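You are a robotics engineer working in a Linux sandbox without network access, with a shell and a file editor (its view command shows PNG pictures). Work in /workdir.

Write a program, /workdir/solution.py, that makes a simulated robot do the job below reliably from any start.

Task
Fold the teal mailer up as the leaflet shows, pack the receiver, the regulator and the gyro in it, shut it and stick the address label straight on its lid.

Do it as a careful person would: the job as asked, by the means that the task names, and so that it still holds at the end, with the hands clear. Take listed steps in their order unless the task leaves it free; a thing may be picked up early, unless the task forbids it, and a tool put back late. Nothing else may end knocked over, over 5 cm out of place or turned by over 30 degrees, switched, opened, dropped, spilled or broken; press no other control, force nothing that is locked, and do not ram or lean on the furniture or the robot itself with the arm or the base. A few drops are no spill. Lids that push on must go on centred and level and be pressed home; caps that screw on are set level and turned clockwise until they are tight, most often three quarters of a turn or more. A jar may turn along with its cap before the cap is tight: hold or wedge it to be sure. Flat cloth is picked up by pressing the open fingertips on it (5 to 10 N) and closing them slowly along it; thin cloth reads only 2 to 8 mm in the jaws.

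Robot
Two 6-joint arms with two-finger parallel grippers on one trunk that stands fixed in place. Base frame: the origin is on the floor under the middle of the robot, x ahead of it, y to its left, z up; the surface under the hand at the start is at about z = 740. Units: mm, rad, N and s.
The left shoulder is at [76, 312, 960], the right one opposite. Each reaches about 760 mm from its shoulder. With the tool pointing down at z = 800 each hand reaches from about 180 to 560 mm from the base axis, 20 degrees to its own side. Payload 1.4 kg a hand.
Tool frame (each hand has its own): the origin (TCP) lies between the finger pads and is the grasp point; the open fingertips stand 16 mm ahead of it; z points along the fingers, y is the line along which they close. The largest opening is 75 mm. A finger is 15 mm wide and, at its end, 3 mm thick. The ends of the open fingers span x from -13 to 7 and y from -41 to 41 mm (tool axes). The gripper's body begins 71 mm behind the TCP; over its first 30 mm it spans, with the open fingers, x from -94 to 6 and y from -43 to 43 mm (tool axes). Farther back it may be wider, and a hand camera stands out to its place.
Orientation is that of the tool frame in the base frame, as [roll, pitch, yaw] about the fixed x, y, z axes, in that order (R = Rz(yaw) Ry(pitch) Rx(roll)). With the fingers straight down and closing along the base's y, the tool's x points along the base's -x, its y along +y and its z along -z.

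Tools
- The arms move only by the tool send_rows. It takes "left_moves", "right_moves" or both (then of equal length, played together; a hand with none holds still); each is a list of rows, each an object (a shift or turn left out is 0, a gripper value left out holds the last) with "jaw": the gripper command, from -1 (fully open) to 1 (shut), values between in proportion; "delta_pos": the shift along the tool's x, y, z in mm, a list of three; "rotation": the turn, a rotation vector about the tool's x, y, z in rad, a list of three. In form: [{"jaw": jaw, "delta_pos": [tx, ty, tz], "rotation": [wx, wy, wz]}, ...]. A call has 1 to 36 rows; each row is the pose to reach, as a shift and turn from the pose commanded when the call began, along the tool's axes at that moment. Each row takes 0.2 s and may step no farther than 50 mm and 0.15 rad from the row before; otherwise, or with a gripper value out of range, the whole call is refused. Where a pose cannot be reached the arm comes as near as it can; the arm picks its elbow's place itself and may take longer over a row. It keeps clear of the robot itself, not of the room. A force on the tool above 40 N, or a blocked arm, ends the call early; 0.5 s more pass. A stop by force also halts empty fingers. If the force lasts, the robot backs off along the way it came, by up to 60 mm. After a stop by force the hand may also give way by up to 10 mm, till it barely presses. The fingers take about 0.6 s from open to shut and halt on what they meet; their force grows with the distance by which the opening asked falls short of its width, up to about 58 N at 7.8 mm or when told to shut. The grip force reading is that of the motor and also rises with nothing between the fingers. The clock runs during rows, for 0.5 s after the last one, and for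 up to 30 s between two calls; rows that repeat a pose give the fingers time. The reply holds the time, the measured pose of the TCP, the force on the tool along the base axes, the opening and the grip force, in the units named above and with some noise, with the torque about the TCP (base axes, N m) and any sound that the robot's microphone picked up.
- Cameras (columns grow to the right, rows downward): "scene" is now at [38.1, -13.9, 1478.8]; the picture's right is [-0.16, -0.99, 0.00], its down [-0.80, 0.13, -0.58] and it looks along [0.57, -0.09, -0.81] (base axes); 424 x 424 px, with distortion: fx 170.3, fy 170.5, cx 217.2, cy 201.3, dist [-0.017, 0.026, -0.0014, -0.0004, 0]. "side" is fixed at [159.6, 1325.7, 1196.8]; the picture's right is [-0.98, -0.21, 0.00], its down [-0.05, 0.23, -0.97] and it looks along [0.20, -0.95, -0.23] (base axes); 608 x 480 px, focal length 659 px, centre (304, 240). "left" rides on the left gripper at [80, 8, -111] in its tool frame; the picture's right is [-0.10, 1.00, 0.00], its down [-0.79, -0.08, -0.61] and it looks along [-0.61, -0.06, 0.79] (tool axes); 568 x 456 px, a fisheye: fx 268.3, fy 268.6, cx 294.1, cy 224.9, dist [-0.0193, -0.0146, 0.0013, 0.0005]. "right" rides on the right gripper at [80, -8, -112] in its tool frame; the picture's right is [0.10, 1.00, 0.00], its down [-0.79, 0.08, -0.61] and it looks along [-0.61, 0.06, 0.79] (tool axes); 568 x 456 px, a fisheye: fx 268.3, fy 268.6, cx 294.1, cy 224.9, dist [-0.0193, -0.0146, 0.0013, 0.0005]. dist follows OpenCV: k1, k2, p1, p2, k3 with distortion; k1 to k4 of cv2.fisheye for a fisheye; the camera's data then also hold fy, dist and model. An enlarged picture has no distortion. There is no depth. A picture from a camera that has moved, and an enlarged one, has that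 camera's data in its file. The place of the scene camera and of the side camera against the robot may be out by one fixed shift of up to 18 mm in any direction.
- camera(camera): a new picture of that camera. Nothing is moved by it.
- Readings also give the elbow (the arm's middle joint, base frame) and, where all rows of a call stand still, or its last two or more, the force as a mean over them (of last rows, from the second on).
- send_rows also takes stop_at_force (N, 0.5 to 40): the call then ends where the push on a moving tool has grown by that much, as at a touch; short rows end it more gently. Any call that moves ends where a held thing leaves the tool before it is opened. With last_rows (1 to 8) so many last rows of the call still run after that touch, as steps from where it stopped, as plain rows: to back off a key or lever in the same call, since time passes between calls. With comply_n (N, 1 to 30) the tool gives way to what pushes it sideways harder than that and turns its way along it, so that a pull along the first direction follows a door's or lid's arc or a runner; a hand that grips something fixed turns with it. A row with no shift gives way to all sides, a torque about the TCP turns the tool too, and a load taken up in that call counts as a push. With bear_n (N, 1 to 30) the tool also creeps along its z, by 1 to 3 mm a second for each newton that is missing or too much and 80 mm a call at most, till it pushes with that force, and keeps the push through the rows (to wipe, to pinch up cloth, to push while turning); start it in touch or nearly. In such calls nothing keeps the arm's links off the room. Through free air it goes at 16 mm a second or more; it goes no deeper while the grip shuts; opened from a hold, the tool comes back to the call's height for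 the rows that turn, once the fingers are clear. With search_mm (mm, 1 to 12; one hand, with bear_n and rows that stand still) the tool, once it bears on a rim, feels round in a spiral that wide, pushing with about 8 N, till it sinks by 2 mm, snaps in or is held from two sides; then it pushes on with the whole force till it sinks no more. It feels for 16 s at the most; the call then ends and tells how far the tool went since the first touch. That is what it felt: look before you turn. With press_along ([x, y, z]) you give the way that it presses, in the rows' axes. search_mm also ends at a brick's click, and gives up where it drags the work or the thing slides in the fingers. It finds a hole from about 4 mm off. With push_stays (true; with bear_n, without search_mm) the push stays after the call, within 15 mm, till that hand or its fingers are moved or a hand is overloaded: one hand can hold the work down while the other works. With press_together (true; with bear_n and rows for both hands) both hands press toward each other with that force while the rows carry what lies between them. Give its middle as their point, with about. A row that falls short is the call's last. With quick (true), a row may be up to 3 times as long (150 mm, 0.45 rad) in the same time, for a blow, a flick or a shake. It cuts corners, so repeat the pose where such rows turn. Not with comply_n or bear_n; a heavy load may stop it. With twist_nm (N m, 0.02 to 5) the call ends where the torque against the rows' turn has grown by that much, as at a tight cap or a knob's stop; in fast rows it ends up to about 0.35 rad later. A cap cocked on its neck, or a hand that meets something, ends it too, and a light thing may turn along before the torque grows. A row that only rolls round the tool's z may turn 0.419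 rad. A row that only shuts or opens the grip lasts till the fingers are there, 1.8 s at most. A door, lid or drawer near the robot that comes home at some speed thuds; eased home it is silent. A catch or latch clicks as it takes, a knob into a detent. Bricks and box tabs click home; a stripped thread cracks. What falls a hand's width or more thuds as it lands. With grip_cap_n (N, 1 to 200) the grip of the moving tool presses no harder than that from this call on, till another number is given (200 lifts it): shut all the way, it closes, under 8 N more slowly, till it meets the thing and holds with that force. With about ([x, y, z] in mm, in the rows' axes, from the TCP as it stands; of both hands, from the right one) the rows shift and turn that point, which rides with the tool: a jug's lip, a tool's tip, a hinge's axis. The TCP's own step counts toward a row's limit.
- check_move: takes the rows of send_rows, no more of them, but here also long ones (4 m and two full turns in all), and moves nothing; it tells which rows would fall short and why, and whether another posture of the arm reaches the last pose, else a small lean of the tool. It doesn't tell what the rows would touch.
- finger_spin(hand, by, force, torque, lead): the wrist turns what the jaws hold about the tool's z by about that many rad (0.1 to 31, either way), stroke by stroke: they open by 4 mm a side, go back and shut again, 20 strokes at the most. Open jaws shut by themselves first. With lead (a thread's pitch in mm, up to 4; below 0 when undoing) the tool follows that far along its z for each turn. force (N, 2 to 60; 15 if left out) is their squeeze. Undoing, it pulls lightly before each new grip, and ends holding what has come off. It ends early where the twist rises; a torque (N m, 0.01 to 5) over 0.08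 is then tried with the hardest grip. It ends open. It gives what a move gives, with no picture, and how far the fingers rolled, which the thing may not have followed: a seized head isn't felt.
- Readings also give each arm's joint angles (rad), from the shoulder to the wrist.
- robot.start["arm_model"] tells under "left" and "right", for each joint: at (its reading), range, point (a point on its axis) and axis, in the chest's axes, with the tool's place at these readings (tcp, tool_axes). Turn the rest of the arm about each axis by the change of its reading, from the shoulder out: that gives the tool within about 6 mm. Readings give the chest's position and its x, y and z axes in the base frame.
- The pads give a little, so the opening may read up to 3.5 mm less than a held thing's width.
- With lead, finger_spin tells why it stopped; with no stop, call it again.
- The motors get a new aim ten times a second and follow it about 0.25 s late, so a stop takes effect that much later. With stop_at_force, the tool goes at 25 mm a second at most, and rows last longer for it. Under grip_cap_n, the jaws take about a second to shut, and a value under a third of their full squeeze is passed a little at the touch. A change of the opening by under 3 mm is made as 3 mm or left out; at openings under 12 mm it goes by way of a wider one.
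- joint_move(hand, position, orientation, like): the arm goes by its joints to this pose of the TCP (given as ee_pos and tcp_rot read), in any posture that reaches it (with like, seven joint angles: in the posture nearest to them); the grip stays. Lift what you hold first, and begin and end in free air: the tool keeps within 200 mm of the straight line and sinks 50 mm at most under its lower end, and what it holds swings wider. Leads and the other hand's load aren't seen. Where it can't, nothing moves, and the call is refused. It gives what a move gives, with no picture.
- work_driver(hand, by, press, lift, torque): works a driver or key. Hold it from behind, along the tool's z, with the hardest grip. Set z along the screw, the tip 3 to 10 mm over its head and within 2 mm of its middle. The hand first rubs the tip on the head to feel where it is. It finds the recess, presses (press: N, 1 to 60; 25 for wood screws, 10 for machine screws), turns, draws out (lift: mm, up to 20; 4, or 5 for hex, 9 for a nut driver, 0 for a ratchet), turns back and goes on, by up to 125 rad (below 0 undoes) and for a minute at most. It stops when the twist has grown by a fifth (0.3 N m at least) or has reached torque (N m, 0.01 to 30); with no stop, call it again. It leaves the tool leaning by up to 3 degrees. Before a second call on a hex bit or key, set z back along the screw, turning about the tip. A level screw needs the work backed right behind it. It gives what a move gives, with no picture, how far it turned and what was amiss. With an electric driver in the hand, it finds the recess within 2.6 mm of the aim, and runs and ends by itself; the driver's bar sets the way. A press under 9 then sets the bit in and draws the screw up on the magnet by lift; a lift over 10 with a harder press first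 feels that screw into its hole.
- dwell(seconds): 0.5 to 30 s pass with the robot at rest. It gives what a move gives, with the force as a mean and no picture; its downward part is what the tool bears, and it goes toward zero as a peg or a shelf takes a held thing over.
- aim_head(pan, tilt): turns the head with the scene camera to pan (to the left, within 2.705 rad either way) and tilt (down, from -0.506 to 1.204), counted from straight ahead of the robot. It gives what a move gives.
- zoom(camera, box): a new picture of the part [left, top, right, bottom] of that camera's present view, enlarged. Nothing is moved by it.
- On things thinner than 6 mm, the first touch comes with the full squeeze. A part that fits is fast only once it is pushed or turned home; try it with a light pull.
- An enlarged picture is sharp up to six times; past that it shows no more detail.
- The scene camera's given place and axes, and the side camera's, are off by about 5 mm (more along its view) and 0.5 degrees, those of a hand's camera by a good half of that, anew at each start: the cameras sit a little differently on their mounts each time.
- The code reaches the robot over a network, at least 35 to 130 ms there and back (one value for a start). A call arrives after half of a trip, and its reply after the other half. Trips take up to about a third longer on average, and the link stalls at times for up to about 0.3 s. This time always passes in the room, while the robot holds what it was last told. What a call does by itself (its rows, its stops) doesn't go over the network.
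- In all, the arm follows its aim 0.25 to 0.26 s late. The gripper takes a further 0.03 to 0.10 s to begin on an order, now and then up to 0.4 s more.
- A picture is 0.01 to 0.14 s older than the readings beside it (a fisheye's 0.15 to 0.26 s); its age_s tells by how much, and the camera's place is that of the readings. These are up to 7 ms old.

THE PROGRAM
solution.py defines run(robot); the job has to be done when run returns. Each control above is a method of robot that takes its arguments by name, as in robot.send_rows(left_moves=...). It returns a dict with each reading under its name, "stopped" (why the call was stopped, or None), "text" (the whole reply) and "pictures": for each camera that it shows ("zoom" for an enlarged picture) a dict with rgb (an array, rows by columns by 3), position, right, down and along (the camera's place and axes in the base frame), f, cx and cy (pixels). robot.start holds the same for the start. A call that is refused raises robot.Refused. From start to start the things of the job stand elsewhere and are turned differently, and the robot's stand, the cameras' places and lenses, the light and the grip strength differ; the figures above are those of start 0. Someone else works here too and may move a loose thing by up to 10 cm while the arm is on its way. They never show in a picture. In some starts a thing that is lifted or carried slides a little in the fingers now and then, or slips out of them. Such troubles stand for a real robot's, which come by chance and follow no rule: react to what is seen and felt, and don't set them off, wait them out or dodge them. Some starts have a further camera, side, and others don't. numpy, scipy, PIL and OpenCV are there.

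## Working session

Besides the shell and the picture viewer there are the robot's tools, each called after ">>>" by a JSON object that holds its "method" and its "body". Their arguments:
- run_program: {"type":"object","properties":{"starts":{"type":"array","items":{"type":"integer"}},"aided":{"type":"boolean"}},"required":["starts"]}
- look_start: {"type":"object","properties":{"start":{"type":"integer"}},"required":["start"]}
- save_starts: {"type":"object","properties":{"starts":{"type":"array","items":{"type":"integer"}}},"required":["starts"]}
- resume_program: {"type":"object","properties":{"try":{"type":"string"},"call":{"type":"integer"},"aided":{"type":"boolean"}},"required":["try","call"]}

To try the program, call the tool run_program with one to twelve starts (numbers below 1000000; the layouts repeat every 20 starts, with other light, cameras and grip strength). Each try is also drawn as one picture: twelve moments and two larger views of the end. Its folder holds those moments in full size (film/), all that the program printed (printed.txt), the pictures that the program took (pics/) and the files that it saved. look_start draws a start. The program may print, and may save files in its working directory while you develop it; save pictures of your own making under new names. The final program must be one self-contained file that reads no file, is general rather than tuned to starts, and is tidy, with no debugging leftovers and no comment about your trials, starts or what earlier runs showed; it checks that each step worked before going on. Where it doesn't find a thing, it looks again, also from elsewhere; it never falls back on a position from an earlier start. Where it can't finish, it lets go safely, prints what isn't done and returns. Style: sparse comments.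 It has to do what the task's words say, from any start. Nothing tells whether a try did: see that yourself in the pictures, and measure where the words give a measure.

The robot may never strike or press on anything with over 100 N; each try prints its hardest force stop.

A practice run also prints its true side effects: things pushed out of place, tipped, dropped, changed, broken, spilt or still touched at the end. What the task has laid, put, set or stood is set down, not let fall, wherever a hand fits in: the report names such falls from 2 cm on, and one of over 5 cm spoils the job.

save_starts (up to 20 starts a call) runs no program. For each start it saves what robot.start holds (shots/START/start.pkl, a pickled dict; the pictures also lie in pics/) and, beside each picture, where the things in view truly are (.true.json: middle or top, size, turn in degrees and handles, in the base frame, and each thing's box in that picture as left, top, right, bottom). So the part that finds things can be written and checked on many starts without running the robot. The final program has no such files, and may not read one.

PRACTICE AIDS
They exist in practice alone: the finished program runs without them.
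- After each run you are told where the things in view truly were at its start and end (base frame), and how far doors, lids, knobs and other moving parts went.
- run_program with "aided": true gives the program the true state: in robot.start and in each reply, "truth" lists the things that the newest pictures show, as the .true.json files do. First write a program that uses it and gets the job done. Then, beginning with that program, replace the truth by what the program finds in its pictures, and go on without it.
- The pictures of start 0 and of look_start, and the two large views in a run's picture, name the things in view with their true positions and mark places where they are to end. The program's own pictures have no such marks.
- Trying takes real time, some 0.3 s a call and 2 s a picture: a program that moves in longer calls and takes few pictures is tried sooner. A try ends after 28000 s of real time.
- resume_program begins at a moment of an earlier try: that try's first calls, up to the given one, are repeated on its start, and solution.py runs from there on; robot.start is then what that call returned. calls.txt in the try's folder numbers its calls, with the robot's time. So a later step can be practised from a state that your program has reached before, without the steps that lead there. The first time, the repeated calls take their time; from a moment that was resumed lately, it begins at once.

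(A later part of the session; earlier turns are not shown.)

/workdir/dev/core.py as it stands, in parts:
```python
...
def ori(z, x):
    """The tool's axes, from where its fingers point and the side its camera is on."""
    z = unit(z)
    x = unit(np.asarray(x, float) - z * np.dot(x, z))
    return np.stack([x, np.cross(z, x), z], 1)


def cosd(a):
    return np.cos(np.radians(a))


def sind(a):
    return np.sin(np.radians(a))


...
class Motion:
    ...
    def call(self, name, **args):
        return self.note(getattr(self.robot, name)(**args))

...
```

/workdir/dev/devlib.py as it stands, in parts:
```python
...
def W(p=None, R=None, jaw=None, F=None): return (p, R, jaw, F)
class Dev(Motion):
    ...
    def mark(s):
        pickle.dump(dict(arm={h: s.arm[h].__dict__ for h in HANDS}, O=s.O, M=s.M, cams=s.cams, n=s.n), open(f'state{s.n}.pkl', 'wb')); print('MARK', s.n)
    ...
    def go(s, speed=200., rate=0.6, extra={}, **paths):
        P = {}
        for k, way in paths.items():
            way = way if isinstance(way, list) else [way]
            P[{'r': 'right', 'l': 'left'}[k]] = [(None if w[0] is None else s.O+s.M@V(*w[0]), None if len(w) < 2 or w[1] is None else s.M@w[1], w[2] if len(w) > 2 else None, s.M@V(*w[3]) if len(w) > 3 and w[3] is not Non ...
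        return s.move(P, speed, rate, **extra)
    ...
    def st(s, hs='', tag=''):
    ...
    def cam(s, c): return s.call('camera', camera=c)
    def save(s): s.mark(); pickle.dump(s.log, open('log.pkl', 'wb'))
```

View /workdir/pics/a.png

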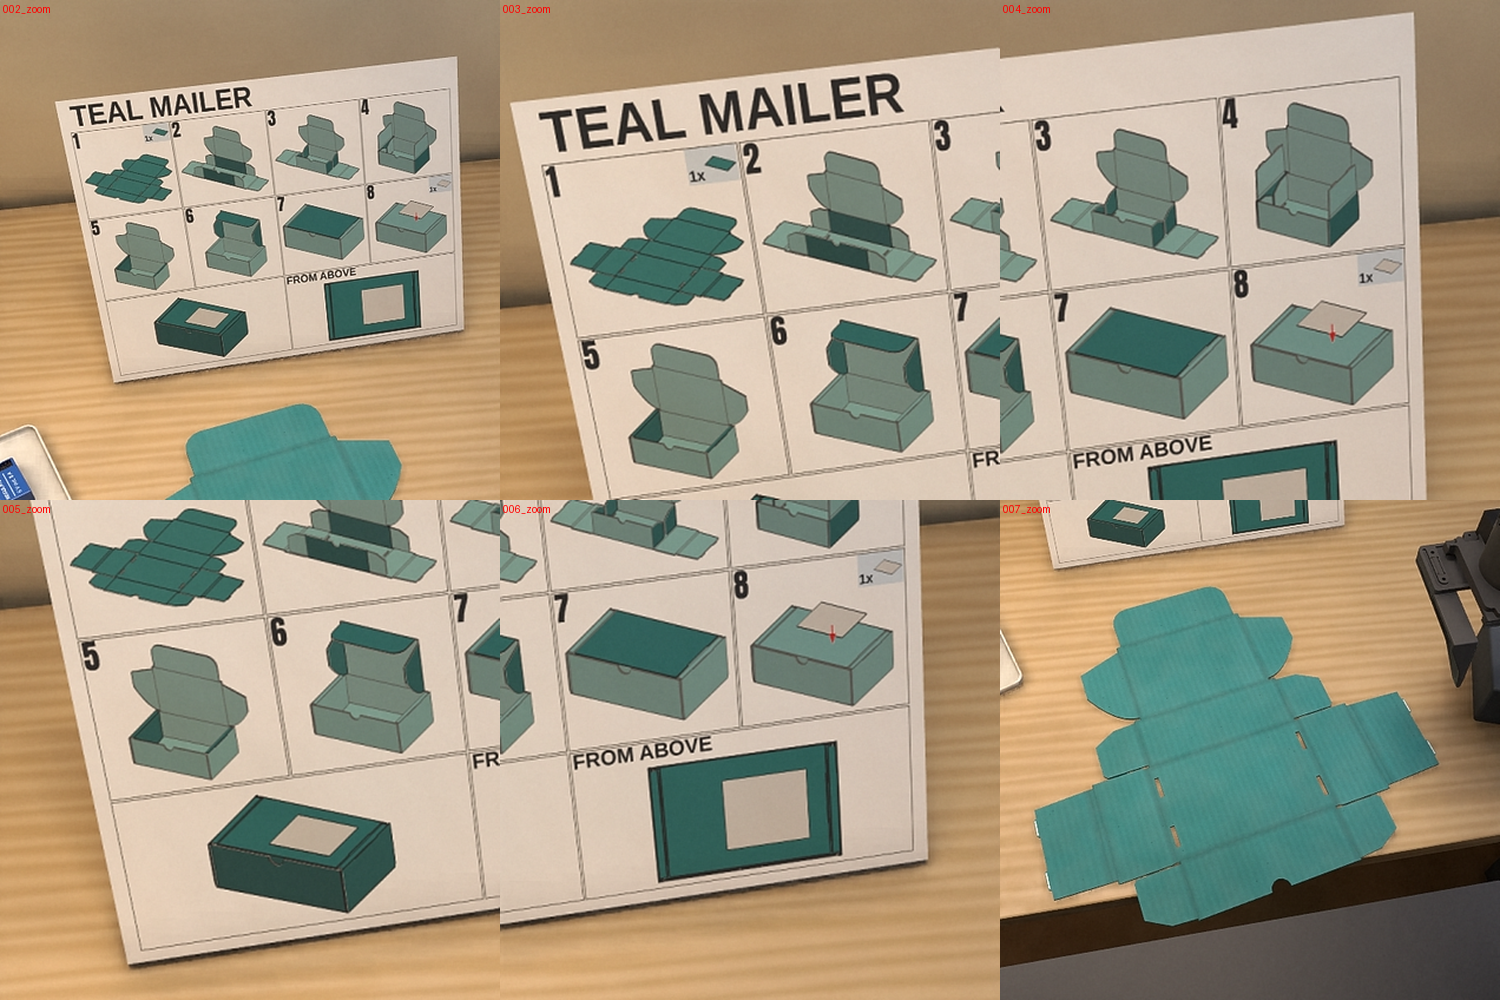

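```bash
cd /workdir && cat dev/e2.py && cat runs/013_start12/printed.txt | head -40 && python3 - <<'E'
import pickle
L=pickle.load(open('runs/013_start12/log.pkl','rb'))
print(L[3][2]['text'])
for t in L[3][2]['truth']: print(t)
E
```

```text
def run(robot):
    b = begin(robot)
    V = ori((0,0,-1),(0,-1,0))
    b.go('right', (*b.W((245,0,150), V), 1)); b.go('right', b.W((245,0,20), V)); b.st('right')
    b.go('left', (*b.W((-30,0,150), V), 1)); b.go('left', b.W((-30,0,20), V)); b.st('left')
    for z in (10,6,3,0,-3,-6,-9):
        b.go('left', b.W((-30,0,z), V)); b.st('left')
    for z in (10,6,3,0,-3):
        b.go('right', b.W((245,0,z), V)); b.st('right')
    b.cam('right')
    for x in (235,230,226,222,218,214):
        b.go('right', b.W((x,0,-2), V)); b.st('right')
    b.cam('right')
    for x,z in ((214,3),(214,8),(213,13),(211,20),(206,30)):
        b.go('right', b.W((x,0,z), V)); b.st('right')
    b.cam('right'); b.lk('side', (100,0,30), 80)
    save()
[3]   r[  75 -130   -2] d[0 3 1] F[0 0 3] l[-69  33   3] d[-1  2 -1] F[0 0 2] box[0 0 1] 0 t0 
[4]   r[  75 -130   -2] d[0 3 1] F[0 1 2] l[-71  33   1] d[1 2 1] F[ 1  1 13] box[0 0 1] 0 t0 
[5]   r[  75 -123   -1] d[0 7 0] F[ 0 -3  1] box[0 0 1] 0 t0 
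[6]   r[  75 -123   -1] d[0 7 2] F[ 0 -1 -1] box[0 0 1] 0 t0 
[7]   r[  74 -123   -1] d[1 1 1] F[-1  1 -1] box[0 0 1] 0 t0 
[8]   r[  75 -121    0] d[ 0 -1  0] F[ 1 -1 -1] box[0 1 1] 0 t0 
[9]   r[  78 -117    1] d[-3 -5 -1] F[ 0 -2 -2] box[1 3 2] 1 t0 F=2
[10]   r[  80 -116    2] d[-5 -6 -2] F[ 1 -4 -1] box[1 3 1] 1 t0 F=2
[11]   r[  80 -114    4] d[-5 -8 -4] F[ 1 -2 -4] box[2 3 1] 2 t0 F=4
[12]   r[ 70 -87  17] d[  5 -35 -11] F[-1  0 -1] box[3 4 1] 2 t0 
[13]   r[ 70 -85  25] d[  5 -35 -11] F[ 0  0 -2] box[3 4 1] 2 t0 
MARK 13
[14] 25  r[ 69 -78  35] d[  6 -36  -9] F[-1 -1 -1] box[3 4 1] 2 t0 
[15] 35  r[ 67 -75  43] d[  8 -34  -8] F[-1  0 -1] box[3 4 1] 2 t0 
[16] 45  r[ 67 -69  51] d[  8 -33  -7] F[ 1  0 -1] box[3 4 1] 2 t0 
[17] 60  r[ 69 -64  55] d[  6 -25   0] F[ 0 -2  0] box[3 4 1] 2 t0 
[18] 60  r[ 76 -91  46] d[-1  3  1] F[-1  2  0] box[3 4 1] 2 t0 
[19] rel  r[  75 -111   26] d[0 1 1] F[0 1 0] box[3 4 1] 2 t0 
[20] 90  r[ 73 -62  49] d[2 1 3] F[ 1 -2  0] box[3 4 1] 2 t0 
[22] rel  r[  75 -112   26] d[0 1 1] F[-2  2  1] box[3 4 1] 2 t0 
[23] dwell  r[  74 -113   26] d[1 2 1] F[ 0 -1  0] box[3 4 1] 2 t0 
[24] 135  r[ 75 -26  40] d[0 1 0] F[ 1 -4  0] box[3 4 1] 2 t0 
[26] rel  r[  73 -108   36] d[2 2 0] F[ 0  3 -1] box[3 4 1] 2 t0 
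[27] dwell  r[  73 -108   36] d[2 3 0] F[0 1 0] box[3 4 1] 2 t0 
[28] 165  r[ 74 -11  20] d[ 1  1 -1] F[ 1 -3  1] box[3 4 1] 2 t0 
[30] rel  r[  74 -100   44] d[1 1 0] F[-1  3 -1] box[3 4 1] 2 t0 
[31] dwell  r[  74 -101   44] d[1 2 0] F[0 1 0] box[3 4 1] 2 t0 
[32] dwell  r[  74 -101   44] d[1 3 0] F[-1  1  0] box[3 4 1] 2 t0 
MARK 33
clock: 9.0
left_ee_pos: [418.2, 74.4, 754.7]
left_tcp_rot: [-2.845, -0.038, -2.84]
left_force: [0.8, -0.5, 12.9]
left_moment: [0.0, -0.07, 0.03]
left_gripper_width: 0.0
left_grip_force: 37.4
left_joint angles: [0.398, 0.82, 0.0, 1.653, 0.503, 1.321, 0.728]
left_elbow: [256.0, 217.1, 1140.1]
right_ee_pos: [312.5, -126.1, 755.5]
right_tcp_rot: [3.11, 0.005, -1.25]
right_force: [1.1, 0.5, 1.9]
right_moment: [-0.05, 0.05, 0.0]
right_gripper_width: 0.0
right_grip_force: 37.7
right_joint angles: [0.726, 0.559, 0.0, 2.093, 0.518, 1.553, -1.166]
right_elbow: [180.0, -193.9, 1184.1]
left joints allow a turn about the tool's z of: [2.793, -1.222]
chest position: [-0.2, 0.0, 960.1]
chest axes: [[1.0, 0.0, 0.0002], [0.0, 1.0, 0.0], [-0.0002, 0.0, 1.0]]
head pan, tilt: [-0.035, 0.986]
{'name': 'teal mailer', 'centre': [411.0, -11.0, 741.0], 'size': [186.0, 113.0, 3.0], 'yaw': -71.0, 'tilt': 0, 'foot_top_z': [740.0, 743.0]}
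{'name': 'receiver', 'centre': [618.0, 360.0, 752.0], 'size': [56.0, 34.0, 16.0], 'yaw': -156.0, 'tilt': 0, 'foot_top_z': [744.0, 760.0]}
{'name': 'teal mailer inside', 'top': [415.0, -10.0, 743.0], 'size': [142.0, 86.0], 'yaw': -71.0}
{'name': 'regulator', 'centre': [584.0, 427.0, 753.0], 'size': [52.0, 32.0, 18.0], 'yaw': -149.0, 'tilt': 0, 'foot_top_z': [744.0, 762.0]}
{'name': 'gyro', 'centre': [652.0, 294.0, 752.0], 'size': [42.0, 30.0, 16.0], 'yaw': -147.0, 'tilt': 0, 'foot_top_z': [744.0, 760.0]}
{'name': 'address label', 'centre': [442.0, -373.0, 815.0], 'size': [85.0, 70.0, 0.0], 'yaw': -59.0, 'tilt': 0, 'foot_top_z': [815.0, 816.0]}
{'name': 'teal mailer right front ear', 'centre': [365.0, -147.0, 742.0], 'handles': [[375.0, -165.0, 742.0]], 'moves': 'turns', 'axis': [-0.95, -0.32, 0.0], 'pivot': [355.0, -124.0, 742.0], 'now': -0.0, 'shut_open': [90.0, 0.0]}
{'name': 'teal mailer left outer wall', 'centre': [371.0, 108.0, 741.0], 'moves': 'turns', 'axis': [0.95, 0.32, 0.0], 'pivot': [381.0, 78.0, 741.0], 'now': 0.0, 'shut_open': [90.0, 0.0]}
{'name': 'teal mailer left back ear', 'centre': [456.0, 126.0, 741.0], 'handles': [[447.0, 143.0, 742.0]], 'moves': 'turns', 'axis': [0.95, 0.32, 0.0], 'pivot': [466.0, 103.0, 741.0], 'now': 0.0, 'shut_open': [90.0, 0.0]}
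{'name': 'teal mailer front wall', 'centre': [328.0, -39.0, 742.0], 'moves': 'turns', 'axis': [-0.32, 0.95, 0.0], 'pivot': [357.0, -29.0, 742.0], 'now': -0.0, 'shut_open': [90.0, 0.0]}
{'name': 'teal mailer left wall top', 'centre': [360.0, 141.0, 742.0], 'moves': 'turns', 'axis': [0.95, 0.32, 0.0], 'pivot': [361.0, 137.0, 742.0], 'now': -0.0, 'shut_open': [90.0, 0.0]}
{'name': 'teal mailer back wall', 'centre': [494.0, 17.0, 741.0], 'moves': 'turns', 'axis': [0.32, -0.95, 0.0], 'pivot': [464.0, 7.0, 741.0], 'now': 0.0, 'shut_open': [90.0, 0.0]}
{'name': 'teal mailer left inner wall', 'centre': [349.0, 173.0, 742.0], 'handles': [[342.0, 195.0, 742.0]], 'moves': 'turns', 'axis': [0.95, 0.32, 0.0], 'pivot': [359.0, 144.0, 742.0], 'now': -0.0, 'shut_open': [90.0, 0.0]}
{'name': 'teal mailer left front ear', 'centre': [292.0, 70.0, 742.0], 'handles': [[290.0, 90.0, 742.0]], 'moves': 'turns', 'axis': [0.95, 0.32, 0.0], 'pivot': [298.0, 46.0, 741.0], 'now': 0.0, 'shut_open': [90.0, 0.0]}
{'name': 'teal mailer right outer wall', 'centre': [451.0, -129.0, 742.0], 'moves': 'turns', 'axis': [-0.95, -0.32, 0.0], 'pivot': [440.0, -99.0, 742.0], 'now': -0.0, 'shut_open': [90.0, 0.0]}
{'name': 'teal mailer left lid wing', 'centre': [543.0, 144.0, 742.0], 'handles': [[547.0, 170.0, 742.0]], 'moves': 'turns', 'axis': [0.95, 0.32, 0.0], 'pivot': [549.0, 122.0, 742.0], 'now': 0.0, 'shut_open': [90.0, 0.0]}
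```

```bash
cd /workdir && cat > dev/e5.py <<'E'
def run(robot):
    b = Dev(robot)
    VL = ori((0.3,0,-0.87),(0,-1,0))
    VR = ori((0,0,-1),(0,-1,0))
    Y = -84
    b.go(r=((152,Y,150),VR,1), l=((-40,-20,150),VL,1))
    b.go(r=((152,Y,12),), l=((-40,-20,15),))
    b.go(r=((152,Y,0),), l=((-40,-20,2),), speed=10)
    b.go(l=W(F=(0,0,-12))); b.cam('right'); b.st('rl')
    def arc(a, r, d=3): return ((90+r*cosd(a)+d, Y, 1.5+r*sind(a)-2),)
    b.go(r=W((145,Y,0)), speed=8); b.st('r')
    b.go(r=W(F=(-3,0,0)), speed=5); b.st('r')
    for a in (5,10,20,30,45):
        b.go(r=W(arc(a,52)[0],F=(-3*cosd(a),0,-3*sind(a)+.5)), speed=15); b.st('r', a)
    b.cam('right')
    b.go(r=W((90+38,Y,30),F=(0,0,0)), speed=20); b.st('r')
    b.go(r=W((90+36,Y,14)), speed=20); b.st('r')
    b.go(r=W((90+55,Y,5)), speed=20); b.st('r','rel')
    b.call('dwell', seconds=5); b.st('r', 'dwell')
    b.go(r=[W((90+35,Y,8)),W((90+20,Y,20)),W((90+8,Y,30))], speed=30); b.st('r','90')
    b.cam('right')
    b.go(r=[W((90+35,Y,15)),W((90+55,Y,8))], speed=30); b.st('r','rel')
    b.call('dwell', seconds=5); b.st('r', 'dwell')
    b.call('dwell', seconds=30); b.st('r', 'dwell')
    b.go(r=[W((90+35,Y,8)),W((90+20,Y,20)),W((90+8,Y,35)),W((90-20,Y,35))], speed=30); b.st('r','125')
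    b.cam('right')
    b.go(r=[W((90+10,Y,35)),W((90+35,Y,15)),W((90+55,Y,8))], speed=30); b.st('r','rel')
    b.call('dwell', seconds=5); b.st('r', 'dwell')
    b.go(r=[W((90+35,Y,8)),W((90+20,Y,20)),W((90+8,Y,35)),W((90-20,Y,35)),W((90-35,Y,22)),W((90-40,Y,10))], speed=30); b.st('r','170')
    b.cam('right')
    b.go(r=[W((90-20,Y,35)),W((90+10,Y,35)),W((90+35,Y,15)),W((90+55,Y,8))], speed=30); b.st('r','rel')
    b.call('dwell', seconds=5); b.st('r', 'dwell')
    b.call('dwell', seconds=30); b.st('r', 'dwell')
    b.cam('right')
    b.save()
E
./mk dev/e5.py
```

```text
(no output)
```

>>> {"method": "run_program", "body": {"starts": [12], "aided": true}}

```text
start 12: the program ran to its end; ended at 129 s after 32 calls; force stops 0; side effects: ml box is still touched; picture: runs/014_start12/film.png
truly, at the start (base frame, mm): teal mailer middle [411.0, -11.0, 741.0], turned -71.0 degrees; receiver middle [618.0, 360.0, 752.0], turned -156.0 degrees; teal mailer inside top [415.0, -10.0, 743.0], turned -71.0 degrees; regulator middle [584.0, 427.0, 753.0], turned -149.0 degrees; gyro middle [652.0, 294.0, 752.0], turned -147.0 degrees; address label middle [442.0, -373.0, 815.0], turned -59.0 degrees; sunscreen middle [365.0, 585.0, 781.0], turned -100.0 degrees; stopwatch middle [364.0, 666.0, 748.0], turned -75.0 degrees; label feeder middle [483.0, -348.0, 777.0], turned -59.0 degrees; field tray middle [495.0, 630.0, 755.0], turned 0.0 degrees; teal mailer right front ear middle [365.0, -147.0, 741.0], turned to -0.0 degrees (shut 90.0, open 0.0); teal mailer right inner wall middle [473.0, -195.0, 741.0], turned to 0.0 degrees (shut 90.0, open 0.0); teal mailer right wall top middle [462.0, -163.0, 741.0], turned to 0.0 degrees (shut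 90.0, open 0.0); teal mailer right outer wall middle [451.0, -129.0, 741.0], turned to -0.0 degrees (shut 90.0, open 0.0); teal mailer front wall middle [328.0, -39.0, 741.0], turned to 0.0 degrees (shut 90.0, open 0.0)
truly, at the end (base frame, mm): teal mailer middle [411.0, -11.0, 741.0], turned -71.0 degrees; receiver middle [618.0, 360.0, 752.0], turned -156.0 degrees; teal mailer inside top [415.0, -10.0, 743.0], turned -71.0 degrees; regulator middle [584.0, 427.0, 753.0], turned -149.0 degrees; gyro middle [652.0, 294.0, 752.0], turned -147.0 degrees; address label middle [442.0, -373.0, 815.0], turned -59.0 degrees; teal mailer right front ear middle [365.0, -148.0, 742.0], turned to 0.0 degrees (shut 90.0, open 0.0); teal mailer front wall middle [328.0, -39.0, 742.0], turned to 0.0 degrees (shut 90.0, open 0.0); teal mailer left outer wall middle [371.0, 108.0, 742.0], turned to 0.0 degrees (shut 90.0, open 0.0); teal mailer right wall top middle [462.0, -163.0, 742.0], turned to -0.0 degrees (shut 90.0, open 0.0); teal mailer right outer wall middle [451.0, -130.0, 741.0], turned to 0.0 degrees (shut 90.0, open 0.0); teal mailer left front ear middle [292.0, 70.0, 742.0], turned to 0.0 degrees (shut 90.0, open 0.0); teal mailer right inner wall middle [473.0, -195.0, 742.0], turned to -0.0 degrees (shut 90.0, open 0.0); teal mailer left wall top middle [360.0, 141.0, 742.0], turned to -0.0 degrees (shut 90.0, open 0.0); teal mailer back wall middle [494.0, 17.0, 741.0], turned to 0.0 degrees (shut 90.0, open 0.0); teal mailer left back ear middle [456.0, 126.0, 741.0], turned to 0.0 degrees (shut 90.0, open 0.0)
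truly, parts that move: teal mailer right front ear turns from 90 (shut) to 0 (open) degrees: -0 at the start, -0 to 7.9 on the way, 0 at the end; teal mailer right inner wall turns from 90 (shut) to 0 (open) degrees: 0 at the start, 0 to 0 on the way, -0 at the end; teal mailer right wall top turns from 90 (shut) to 0 (open) degrees: 0 at the start, 0 to 0 on the way, -0 at the end; teal mailer right outer wall turns from 90 (shut) to 0 (open) degrees: -0 at the start, -0 to -0 on the way, 0 at the end; teal mailer front wall turns from 90 (shut) to 0 (open) degrees: 0 at the start, 0 to 0 on the way, 0 at the end; teal mailer left outer wall turns from 90 (shut) to 0 (open) degrees: -0 at the start, -0 to -0 on the way, 0 at the end; teal mailer left front ear turns from 90 (shut) to 0 (open) degrees: -0 at the start, -0 to -0 on the way, 0 at the end; teal mailer left wall top turns from 90 (shut) to 0 (open) degrees: 0 at the start, 0 to 0 on the way, -0 at the end
[5]   r[150 -86  -1] d[2 2 1] F[-1 -1  1] l[-41 -23   1] d[1 3 1] F[ 0  0 14] box[0 0 1] 0 t0 
[6]   r[144 -86  -1] d[1 2 1] F[0 0 1] box[0 0 1] 0 t0 
[7]   r[142 -86  -1] d[3 2 1] F[3 0 2] box[0 0 1] 0 t0 
[8] 5  r[142 -86   1] d[3 2 3] F[ 2  0 -1] box[0 0 1] 0 t0 Rfe=2
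[9] 10  r[141 -86   7] d[3 2 2] F[ 3  2 -1] box[0 0 1] 0 t0 Rfe=8
[10] 20  r[129 -85  15] d[12  1  2] F[ 0  0 -2] box[0 0 1] 0 t0 
[11] 30  r[127 -85  24] d[11  1  2] F[0 0 0] box[0 0 1] 0 t0 
[12] 45  r[120 -84  33] d[10  0  3] F[ 0  1 -3] box[0 0 1] 0 t0 
[14]   r[127 -82  31] d[ 1 -2 -1] F[ 0 -1  1] box[0 0 1] 0 t0 
[15]   r[126 -86  13] d[0 2 1] F[0 0 1] box[0 0 1] 0 t0 
[16] rel  r[145 -86   4] d[0 2 1] F[0 0 2] box[0 0 1] 0 t0 
[17] dwell  r[145 -86   4] d[0 2 1] F[-1  0  0] box[0 0 1] 0 t0 
[18] 90  r[ 99 -85  28] d[-1  1  2] F[ 0  0 -1] box[0 0 1] 0 t0 
[20] rel  r[146 -85   7] d[-1  1  1] F[0 0 1] box[0 0 1] 0 t0 
[21] dwell  r[146 -85   6] d[-1  1  2] F[1 0 1] box[0 0 1] 0 t0 
[22] dwell  r[146 -87   5] d[-1  3  3] F[-1 -1  1] box[0 0 1] 0 t0 
[23] 125  r[ 69 -85  35] d[1 1 0] F[1 0 0] box[0 0 1] 0 t0 
[25] rel  r[146 -86   7] d[-1  2  1] F[-1  1  1] box[0 0 1] 0 t0 
[26] dwell  r[146 -86   7] d[-1  2  1] F[-1  0  1] box[0 0 1] 0 t0 
[27] 170  r[ 49 -81  11] d[ 1 -3 -1] F[1 0 0] box[0 0 1] 0 t0 
[29] rel  r[144 -86   6] d[1 2 2] F[0 0 1] box[0 0 1] 0 t0 
[30] dwell  r[145 -87   6] d[0 3 2] F[ 0 -1  0] box[0 0 1] 0 t0 
[31] dwell  r[145 -88   5] d[0 4 3] F[0 0 1] box[0 0 1] 0 t0 
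MARK 32
```

```bash
cd /workdir && cat > dev/e5.py <<'E'
def run(robot):
    b = Dev(robot)
    VL = ori((0.3,0,-0.87),(0,-1,0))
    def T(a): return ori((-sind(a),0,-cosd(a)),(0,-1,0))
    Y = 0
    b.go(r=((234,Y,150),T(0),1), l=((-30,0,150),VL,1))
    b.go(r=((234,Y,12),), l=((-30,0,15),))
    b.go(r=((234,Y,0),), l=((-30,0,2),), speed=10)
    b.go(l=W(F=(0,0,-12))); b.cam('right'); b.st('rl')
    b.go(r=W((226,Y,0)), speed=8)
    b.go(r=W(F=(-4,0,0)), speed=5); b.st('r')
    for x,z,t in ((225,8,3),(224,16,8),(221,28,15),(215,42,25),(205,58,35)):
        b.go(r=W((x,Y,z),T(t),F=(-4,0,0)), speed=15); b.st('r')
    b.cam('right')
    b.go(r=W((195,Y,50),T(50),F=(-1,0,0)), speed=20); b.st('r')
    b.go(r=W((170,Y,30),T(60),F=(0,0,0)), speed=20); b.st('r')
    b.go(r=W((150,Y,15),T(60)), speed=20); b.st('r')
    b.cam('right'); b.mark()
    def arc(a, r=45, d=5): return ((93.2+r*cosd(a)+d*sind(a), Y, 1.5+r*sind(a)-d*cosd(a)),)
    for a,back in ((45,15),(70,20),(90,30),(120,45)):
        b.go(r=[arc(t) for t in range(back,a+1,5)], speed=30); b.st('r',a)
        b.call('dwell', seconds=2); b.st('r', 'hold')
        b.go(r=[arc(t) for t in range(a,14,-5)], speed=30); b.st('r','rel')
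        b.call('dwell', seconds=10); b.st('r', 'dwell')
    b.cam('right')
    b.call('dwell', seconds=30); b.st('r', 'dwell')
    b.save()
E
./mk dev/e5.py
```

```text
(no output)
```

>>> {"method": "run_program", "body": {"starts": [12], "aided": true}}

```text
start 12: the program ran to its end; ended at 136 s after 35 calls; force stops 0; side effects: ml box is still touched; picture: runs/015_start12/film.png
truly, at the start (base frame, mm): teal mailer middle [411.0, -11.0, 741.0], turned -71.0 degrees; receiver middle [618.0, 360.0, 752.0], turned -156.0 degrees; teal mailer inside top [415.0, -10.0, 743.0], turned -71.0 degrees; regulator middle [584.0, 427.0, 753.0], turned -149.0 degrees; gyro middle [652.0, 294.0, 752.0], turned -147.0 degrees; address label middle [442.0, -373.0, 815.0], turned -59.0 degrees; sunscreen middle [365.0, 585.0, 781.0], turned -100.0 degrees; stopwatch middle [364.0, 666.0, 748.0], turned -75.0 degrees; label feeder middle [483.0, -348.0, 777.0], turned -59.0 degrees; field tray middle [495.0, 630.0, 755.0], turned 0.0 degrees; teal mailer right front ear middle [365.0, -147.0, 741.0], turned to -0.0 degrees (shut 90.0, open 0.0); teal mailer right inner wall middle [473.0, -195.0, 741.0], turned to 0.0 degrees (shut 90.0, open 0.0); teal mailer right wall top middle [462.0, -163.0, 741.0], turned to 0.0 degrees (shut 90.0, open 0.0); teal mailer right outer wall middle [451.0, -129.0, 741.0], turned to -0.0 degrees (shut 90.0, open 0.0); teal mailer front wall middle [328.0, -39.0, 741.0], turned to 0.0 degrees (shut 90.0, open 0.0)
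truly, at the end (base frame, mm): teal mailer middle [411.0, -11.0, 741.0], turned -71.0 degrees; receiver middle [618.0, 360.0, 752.0], turned -156.0 degrees; teal mailer inside top [415.0, -10.0, 743.0], turned -71.0 degrees; regulator middle [584.0, 427.0, 753.0], turned -149.0 degrees; gyro middle [652.0, 294.0, 752.0], turned -147.0 degrees; address label middle [442.0, -373.0, 815.0], turned -59.0 degrees; teal mailer right wall top middle [462.0, -163.0, 741.0], turned to -0.0 degrees (shut 90.0, open 0.0); teal mailer right outer wall middle [451.0, -129.0, 741.0], turned to 0.0 degrees (shut 90.0, open 0.0); teal mailer right inner wall middle [473.0, -195.0, 742.0], turned to 0.0 degrees (shut 90.0, open 0.0); teal mailer left outer wall middle [371.0, 108.0, 742.0], turned to 0.0 degrees (shut 90.0, open 0.0); teal mailer front wall middle [328.0, -39.0, 742.0], turned to 0.1 degrees (shut 90.0, open 0.0); teal mailer right back ear middle [530.0, -92.0, 742.0], turned to 0.0 degrees (shut 90.0, open 0.0); teal mailer right front ear middle [365.0, -148.0, 742.0], turned to -0.0 degrees (shut 90.0, open 0.0); teal mailer back wall middle [494.0, 17.0, 741.0], turned to 0.0 degrees (shut 90.0, open 0.0); teal mailer left front ear middle [292.0, 70.0, 742.0], turned to 0.0 degrees (shut 90.0, open 0.0); teal mailer left back ear middle [456.0, 126.0, 742.0], turned to 0.0 degrees (shut 90.0, open 0.0)
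truly, parts that move: teal mailer right front ear turns from 90 (shut) to 0 (open) degrees: -0 at the start, -0 to -0 on the way, -0 at the end; teal mailer right inner wall turns from 90 (shut) to 0 (open) degrees: 0 at the start, 0 to 5.7 on the way, 0 at the end; teal mailer right wall top turns from 90 (shut) to 0 (open) degrees: 0 at the start, -0.1 to 6.2 on the way, -0 at the end; teal mailer right outer wall turns from 90 (shut) to 0 (open) degrees: -0 at the start, -0 to 7 on the way, 0 at the end; teal mailer front wall turns from 90 (shut) to 0 (open) degrees: 0 at the start, 0 to 0.1 on the way, 0.1 at the end; teal mailer left outer wall turns from 90 (shut) to 0 (open) degrees: -0 at the start, -0 to -0 on the way, 0 at the end; teal mailer back wall turns from 90 (shut) to 0 (open) degrees: -0 at the start, -0 to -0 on the way, 0 at the end; teal mailer left front ear turns from 90 (shut) to 0 (open) degrees: -0 at the start, -0 to -0 on the way, 0 at the end
[5]   r[232  -1   0] d[2 1 0] F[-1 -1  1] l[-31  -3   1] d[1 3 1] F[ 0 -1 14] box[0 0 1] 0 t0 
[7]   r[223  -1   0] d[3 1 0] F[5 2 1] box[0 0 1] 0 t0 
[8]   r[223  -1   6] d[2 1 2] F[ 3 -1  0] box[0 0 1] 0 t0 Ro=2
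[9]   r[222  -1  15] d[2 1 1] F[ 3 -2  1] box[0 0 1] 0 t0 Ri=3 Rt=3 Ro=4
[10]   r[219  -1  28] d[2 1 0] F[ 3 -2  0] box[0 0 1] 0 t0 Ri=6 Rt=6 Ro=7
[11]   r[194  -2  45] d[21  2 -3] F[-1 -2  0] box[0 0 1] 0 t0 
[12]   r[186  -2  65] d[19  2 -7] F[-1 -3  1] box[0 0 1] 0 t0 
[14]   r[202  33  31] d[ -7 -33  19] F[ 1  3 -1] box[0 0 1] 0 t0 
[15]   r[195  37  29] d[-27 -43   2] F[ 6  6 17] box[0 0 1] 0 t0 
[16]   r[156  23  22] d[ -6 -23  -7] F[-1 -1  1] box[0 0 1] 0 t0 
MARK 17
[18] 45  r[127  -2  28] d[1 2 2] F[3 4 0] box[0 0 1] 0 t0 
[19] hold  r[127  -2  28] d[1 2 2] F[ 1  2 -1] box[0 0 1] 0 t0 
[20] rel  r[138   2   8] d[ 0 -2  0] F[-2 -4  2] box[0 0 1] 0 t0 
[21] dwell  r[139   1   7] d[-1 -1  1] F[0 0 1] box[0 0 1] 0 t0 
[22] 70  r[113  -2  39] d[1 2 3] F[ 3  5 -2] box[0 0 1] 0 t0 
[23] hold  r[112  -3  39] d[1 3 3] F[ 2  2 -2] box[0 0 1] 0 t0 
[24] rel  r[137   0   8] d[1 0 0] F[ 0 -1  1] box[0 0 1] 0 t0 
[25] dwell  r[137   0   8] d[1 0 0] F[-1 -2  0] box[0 0 1] 0 t0 
[26] 90  r[98 -1 44] d[0 1 3] F[ 1  2 -1] box[0 0 1] 0 t0 
[27] hold  r[98 -1 44] d[0 1 3] F[1 3 0] box[0 0 1] 0 t0 
[28] rel  r[139   0   8] d[-1  0  0] F[-1 -3  1] box[0 0 1] 0 t0 
[29] dwell  r[139   0   8] d[-1  0  1] F[-1 -2  1] box[0 0 1] 0 t0 
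[30] 120  r[75 -2 40] d[0 2 3] F[ 2  2 -1] box[0 0 1] 0 t0 
[31] hold  r[75 -2 40] d[0 2 3] F[1 2 0] box[0 0 1] 0 t0 
[32] rel  r[138   1   6] d[ 0 -1  2] F[-2 -3  2] box[0 0 1] 0 t0 
[33] dwell  r[139   0   6] d[-1  0  2] F[-1  0  0] box[0 0 1] 0 t0 
[35] dwell  r[139   0   5] d[-1  0  3] F[ 1 -1  1] box[0 0 1] 0 t0 
MARK 35
```

```bash
cd /workdir && python3 - <<'E'
import pickle
for run,rg in (('013_start12',range(7,13)),('014_start12',range(5,11)),('015_start12',range(5,12))):
    L=pickle.load(open(f'runs/{run}/log.pkl','rb'))
    for i in rg:
        r=L[i][2]
        print(run[:3],i+1,r.get('clock'),r.get('right_force'),r.get('right_moment'),[(t['name'][12:],t['now']) for t in r['truth'] if abs(t.get('now',0))>.3])
E
./mont 15 3 568 5 13 17; ls runs/015_start12/pics runs/015_start12/film
```

```text
013 8 15.2 [-0.5, -1.4, -1.4] [0.04, 0.05, 0.0] [('front wall', 0.7)]
013 9 16.0 [-1.5, -1.0, -1.8] [-0.03, 0.05, 0.0] [('front wall', 1.8)]
013 10 16.8 [-3.4, -2.5, -1.2] [0.03, 0.03, -0.01] [('front wall', 2.4)]
013 11 17.6 [-1.9, -1.5, -3.7] [-0.01, 0.07, 0.03] [('front wall', 4.1)]
013 12 19.4 [-0.5, 0.4, -0.7] [0.02, 0.01, 0.02] [('front wall', 0.9)]
013 13 21.8 [-0.2, 0.1, -1.5] [0.02, -0.02, 0.01] [('front wall', 0.9)]
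014 6 10.5 [0.1, -0.4, 1.0] [-0.02, -0.02, 0.01] []
014 7 11.5 [0.7, -3.4, 1.6] [-0.03, 0.01, 0.0] []
014 8 12.5 [0.9, -1.8, -1.2] [-0.06, -0.06, 0.03] [('right front ear', 1.8)]
014 9 13.4 [2.5, -2.5, -1.3] [-0.06, -0.09, 0.01] [('right front ear', 7.9)]
014 10 14.8 [0.0, -0.3, -1.7] [-0.04, -0.06, 0.01] []
014 11 16.3 [-0.3, -0.3, -0.4] [0.04, -0.03, 0.01] []
015 6 10.5 [4.2, 0.2, -1.6] [0.03, 0.01, 0.03] []
015 7 11.4 [3.3, -4.0, 1.1] [-0.01, 0.01, 0.01] []
015 8 12.7 [0.4, -3.4, -0.3] [-0.06, -0.05, 0.01] [('right inner wall', 1.3), ('right wall top', 1.5), ('right outer wall', 1.7)]
015 9 13.8 [-1.4, -3.4, 1.1] [-0.07, -0.04, -0.02] [('right inner wall', 2.8), ('right wall top', 3.2), ('right outer wall', 4.2)]
015 10 15.4 [-1.1, -3.9, 0.3] [-0.1, 0.01, -0.04] [('right inner wall', 5.7), ('right wall top', 6.2), ('right outer wall', 7.0)]
015 11 17.2 [-2.5, -0.2, -0.1] [0.0, -0.01, 0.0] []
015 12 19.2 [-3.3, -0.5, 0.8] [0.0, -0.02, -0.03] []
runs/015_start12/film:
00_0s.png
01_5s.png
02_17s.png
03_23s.png
04_30s.png
05_48s.png
06_62s.png
07_82s.png
08_89s.png
09_94s.png
10_136s.png
11_136s.png

runs/015_start12/pics:
000_left.json
000_left.png
000_right.json
000_right.png
000_scene.json
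000_scene.png
000_side.json
000_side.png
006_right.json
006_right.png
016_right.json
016_right.png
021_right.json
021_right.png
047_right.json
047_right.pngTraceback (most recent call last):
  File "/workdir/./mont", line 16, in <module>
    H=max(m.size[1] for m in ims); rows=(len(ims)+cols-1)//cols
ValueError: max() iterable argument is empty
```

View /workdir/runs/015_start12/film.png

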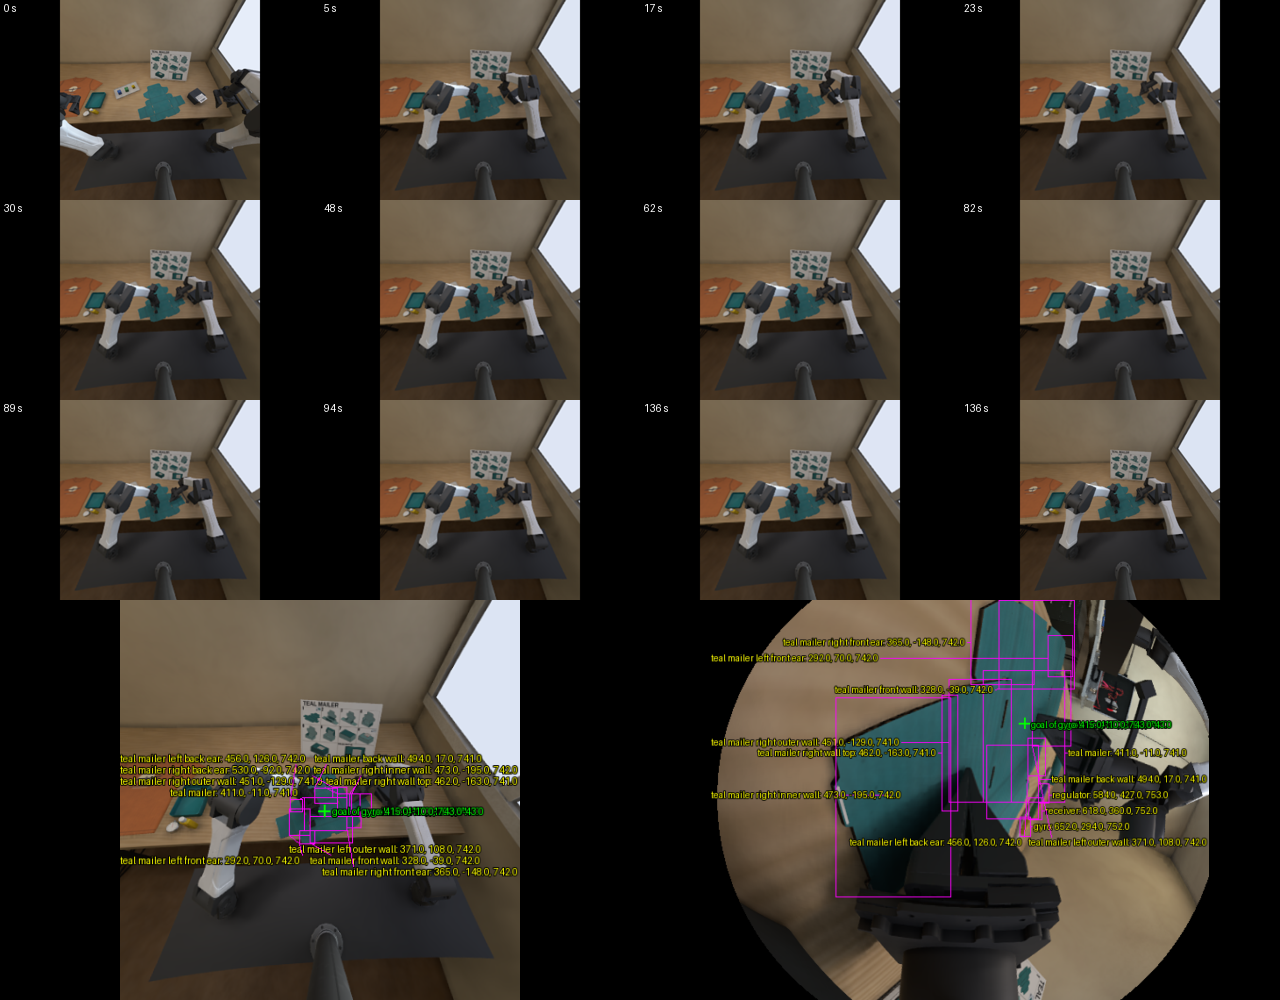

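```bash
cd /workdir && cat > dev/e5.py <<'E'
def run(robot):
    b = Dev(robot)
    VL = ori((0.35,0,-0.87),(0,-1,0))
    def T(a): return ori((-sind(a),0,-cosd(a)),(0,-1,0))
    Y = -82
    b.go(r=((152,Y,150),T(0),1), l=((-40,Y,150),VL,1))
    b.go(r=((152,Y,12),), l=((-40,Y,15),))
    b.go(r=((152,Y,0),), l=((-40,Y,2),), speed=10)
    b.go(l=W(F=(0,0,-18))); b.cam('right'); b.st('rl')
    def arc(a, r, d=3): return ((90+r*cosd(a)+d*cosd(a/2), Y, 1.5+r*sind(a)-1.5*cosd(a)),)
    b.go(r=W((145,Y,0)), speed=8); b.st('r')
    Fr = 9
    b.go(r=W(F=(-Fr,0,0)), speed=5); b.st('r')
    for a in (5,10,15,20,25,30,35,40,45,50,55,60):
        Ft = min(a*.12, 3)
        b.go(r=W(arc(a,52)[0],T(-max(a-17,0)*.5),F=(-Fr*cosd(a)-Ft*sind(a),0,-Fr*sind(a)+Ft*cosd(a))), speed=15); b.st('r', a)
    b.cam('right')
    b.go(r=W(F=(0,0,0)), speed=20); b.st('r')
    b.go(r=W(arc(60,70)[0]), speed=20); b.st('r','rel')
    b.call('dwell', seconds=5); b.st('r', 'dwell')
    b.go(r=[W((160,Y,40),T(0)),W((155,Y,5))]); b.mark()
    b.go(r=[W((90+35,Y,8)),W((90+20,Y,20)),W((90+8,Y,30))], speed=30); b.st('r','90')
    b.cam('right')
    b.go(r=[W((90+35,Y,15)),W((90+55,Y,8))], speed=30); b.st('r','rel')
    b.call('dwell', seconds=5); b.st('r', 'dwell')
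    b.call('dwell', seconds=30); b.st('r', 'dwell')
    b.go(r=[W((90+35,Y,8)),W((90+20,Y,20)),W((90+8,Y,35)),W((90-20,Y,35))], speed=30); b.st('r','125')
    b.cam('right')
    b.go(r=[W((90+10,Y,35)),W((90+35,Y,15)),W((90+55,Y,8))], speed=30); b.st('r','rel')
    b.call('dwell', seconds=5); b.st('r', 'dwell')
    b.go(r=[W((90+35,Y,8)),W((90+20,Y,20)),W((90+8,Y,35)),W((90-20,Y,35)),W((90-35,Y,22)),W((90-40,Y,10))], speed=30); b.st('r','170')
    b.cam('right')
    b.go(r=[W((90-20,Y,35)),W((90+10,Y,35)),W((90+35,Y,15)),W((90+55,Y,8))], speed=30); b.st('r','rel')
    b.call('dwell', seconds=5); b.st('r', 'dwell')
    b.call('dwell', seconds=30); b.st('r', 'dwell')
    b.cam('right')
    b.save()
E
./mk dev/e5.py
```

```text
(no output)
```

>>> {"method": "run_program", "body": {"starts": [12], "aided": true}}

```text
start 12: the program ran to its end; ended at 137 s after 39 calls; force stops 0; side effects: ml box front is still touched; picture: runs/016_start12/film.png
truly, at the start (base frame, mm): teal mailer middle [411.0, -11.0, 741.0], turned -71.0 degrees; receiver middle [618.0, 360.0, 752.0], turned -156.0 degrees; teal mailer inside top [415.0, -10.0, 743.0], turned -71.0 degrees; regulator middle [584.0, 427.0, 753.0], turned -149.0 degrees; gyro middle [652.0, 294.0, 752.0], turned -147.0 degrees; address label middle [442.0, -373.0, 815.0], turned -59.0 degrees; sunscreen middle [365.0, 585.0, 781.0], turned -100.0 degrees; stopwatch middle [364.0, 666.0, 748.0], turned -75.0 degrees; label feeder middle [483.0, -348.0, 777.0], turned -59.0 degrees; field tray middle [495.0, 630.0, 755.0], turned 0.0 degrees; teal mailer right front ear middle [365.0, -147.0, 741.0], turned to -0.0 degrees (shut 90.0, open 0.0); teal mailer right inner wall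 middle [473.0, -195.0, 741.0], turned to 0.0 degrees (shut 90.0, open 0.0); teal mailer right wall top middle [462.0, -163.0, 741.0], turned to 0.0 degrees (shut 90.0, open 0.0); teal mailer right outer wall middle [451.0, -129.0, 741.0], turned to -0.0 degrees (shut 90.0, open 0.0); teal mailer front wall middle [328.0, -39.0, 741.0], turned to 0.0 degrees (shut 90.0, open 0.0)
truly, at the end (base frame, mm): teal mailer middle [411.0, -11.0, 742.0], turned -71.0 degrees; receiver middle [618.0, 360.0, 752.0], turned -156.0 degrees; teal mailer inside top [415.0, -10.0, 743.0], turned -71.0 degrees; regulator middle [584.0, 427.0, 753.0], turned -149.0 degrees; gyro middle [652.0, 294.0, 752.0], turned -147.0 degrees; address label middle [442.0, -373.0, 815.0], turned -59.0 degrees; teal mailer front wall middle [328.0, -39.0, 741.0], turned to 0.0 degrees (shut 90.0, open 0.0); teal mailer right front ear middle [358.0, -125.0, 767.0], turned to 86.9 degrees (shut 90.0, open 0.0); teal mailer left front ear middle [292.0, 70.0, 742.0], turned to 0.1 degrees (shut 90.0, open 0.0); teal mailer right wall top middle [462.0, -163.0, 742.0], turned to -0.0 degrees (shut 90.0, open 0.0); teal mailer right outer wall middle [451.0, -130.0, 742.0], turned to 0.0 degrees (shut 90.0, open 0.0); teal mailer right inner wall middle [473.0, -195.0, 742.0], turned to -0.0 degrees (shut 90.0, open 0.0); teal mailer left outer wall middle [371.0, 107.0, 742.0], turned to 0.0 degrees (shut 90.0, open 0.0); teal mailer left wall top middle [360.0, 140.0, 742.0], turned to -0.0 degrees (shut 90.0, open 0.0); teal mailer left inner wall middle [349.0, 173.0, 742.0], turned to -0.0 degrees (shut 90.0, open 0.0); teal mailer right back ear middle [530.0, -92.0, 742.0], turned to -0.0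 degrees (shut 90.0, open 0.0)
truly, parts that move: teal mailer right front ear turns from 90 (shut) to 0 (open) degrees: -0 at the start, -0 to 167.1 on the way, 86.9 at the end; teal mailer right inner wall turns from 90 (shut) to 0 (open) degrees: 0 at the start, 0 to 0 on the way, -0 at the end; teal mailer right wall top turns from 90 (shut) to 0 (open) degrees: 0 at the start, 0 to 0 on the way, -0 at the end; teal mailer right outer wall turns from 90 (shut) to 0 (open) degrees: -0 at the start, -0 to -0 on the way, 0 at the end; teal mailer front wall turns from 90 (shut) to 0 (open) degrees: 0 at the start, 0 to 0 on the way, 0 at the end; teal mailer left front ear turns from 90 (shut) to 0 (open) degrees: -0 at the start, -0 to 0.1 on the way, 0.1 at the end; teal mailer left outer wall turns from 90 (shut) to 0 (open) degrees: -0 at the start, -0 to -0 on the way, 0 at the end; teal mailer left wall top turns from 90 (shut) to 0 (open) degrees: 0 at the start, 0 to 0 on the way, -0 at the end
[5]   r[150 -84  -1] d[2 2 1] F[-1 -1  1] l[-44 -85   0] d[4 3 2] F[-1  0 22] box[0 0 2] 0 t0 
[6]   r[148 -85  -2] d[-3  3  2] F[ 2 -1  2] box[0 0 2] 0 t0 
[7]   r[140 -85  -2] d[5 3 2] F[9 0 2] box[0 0 2] 0 t0 
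[8] 5  r[140 -85   2] d[4 3 3] F[6 1 0] box[0 0 2] 0 t0 Rfe=4
[9] 10  r[139 -85   8] d[5 3 1] F[9 0 0] box[0 0 2] 0 t0 Rfe=10
[10] 15  r[138 -85  12] d[5 3 2] F[ 7  0 -1] box[0 0 2] 0 t0 Rfe=15
[11] 20  r[136 -85  18] d[ 5  3 -1] F[8 0 1] box[0 0 2] 0 t0 Rfe=22
[12] 25  r[133 -85  26] d[ 7  3 -4] F[ 8 -1  3] box[0 0 2] 0 t0 Rfe=32
[13] 30  r[131 -84  30] d[ 7  2 -3] F[ 7 -2  3] box[0 0 2] 0 t0 Rfe=37
[14] 35  r[128 -85  32] d[ 7  3 -2] F[9 0 4] box[0 0 2] 0 t0 Rfe=41
[15] 40  r[125 -84  36] d[ 8  2 -2] F[7 0 5] box[0 0 2] 0 t0 Rfe=47
[16] 45  r[123 -85  38] d[ 6  3 -1] F[ 7 -1  5] box[0 0 2] 0 t0 Rfe=49
[17] 50  r[120 -85  41] d[ 7  3 -1] F[ 7 -3  7] box[0 0 2] 0 t0 Rfe=55
[18] 55  r[114 -85  45] d[ 8  3 -2] F[ 6 -1  8] box[0 0 2] 0 t0 Rfe=62
[19] 60  r[110 -85  47] d[ 9  3 -1] F[ 5 -1  8] box[0 0 2] 0 t0 Rfe=68
[21]   r[119 -81  49] d[ 0 -1 -3] F[0 1 0] box[0 0 2] 0 t0 Rfe=33
[22] rel  r[127 -82  61] d[0 0 0] F[-1  0 -1] box[0 0 2] 0 t0 Rfe=33
[23] dwell  r[127 -81  62] d[ 0 -1  0] F[-1  1  0] box[0 0 2] 0 t0 Rfe=33
MARK 24
[25] 90  r[103 -86  30] d[-5  4  0] F[ 2 -1 -2] box[0 0 2] 0 t0 Rfe=83
[27] rel  r[145 -84   7] d[0 2 1] F[0 0 0] box[0 0 2] 0 t0 Rfe=40
[28] dwell  r[145 -85   7] d[0 3 1] F[0 0 0] box[0 0 2] 0 t0 Rfe=40
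[29] dwell  r[145 -86   6] d[0 4 2] F[0 0 1] box[0 0 2] 0 t0 Rfe=40
[30] 125  r[ 75 -85  34] d[-5  3  1] F[ 2 -2  0] box[0 0 2] 0 t0 Rfe=116
[32] rel  r[146 -84   7] d[-1  2  1] F[1 0 0] box[0 0 2] 0 t0 Rfe=58
[33] dwell  r[146 -84   7] d[-1  2  1] F[0 0 1] box[0 0 2] 0 t0 Rfe=58
[34] 170  r[ 53 -83  10] d[-3  1  0] F[ 1 -2  2] box[0 0 2] 0 t0 Rfe=167
[36] rel  r[145 -84   7] d[0 2 1] F[-1  0  1] box[0 0 2] 0 t0 Rfe=87
[37] dwell  r[145 -84   7] d[0 2 1] F[0 0 0] box[0 0 2] 0 t0 Rfe=87
[38] dwell  r[146 -86   6] d[-1  4  2] F[ 0 -1  0] box[0 0 2] 0 t0 Rfe=87
MARK 39
```

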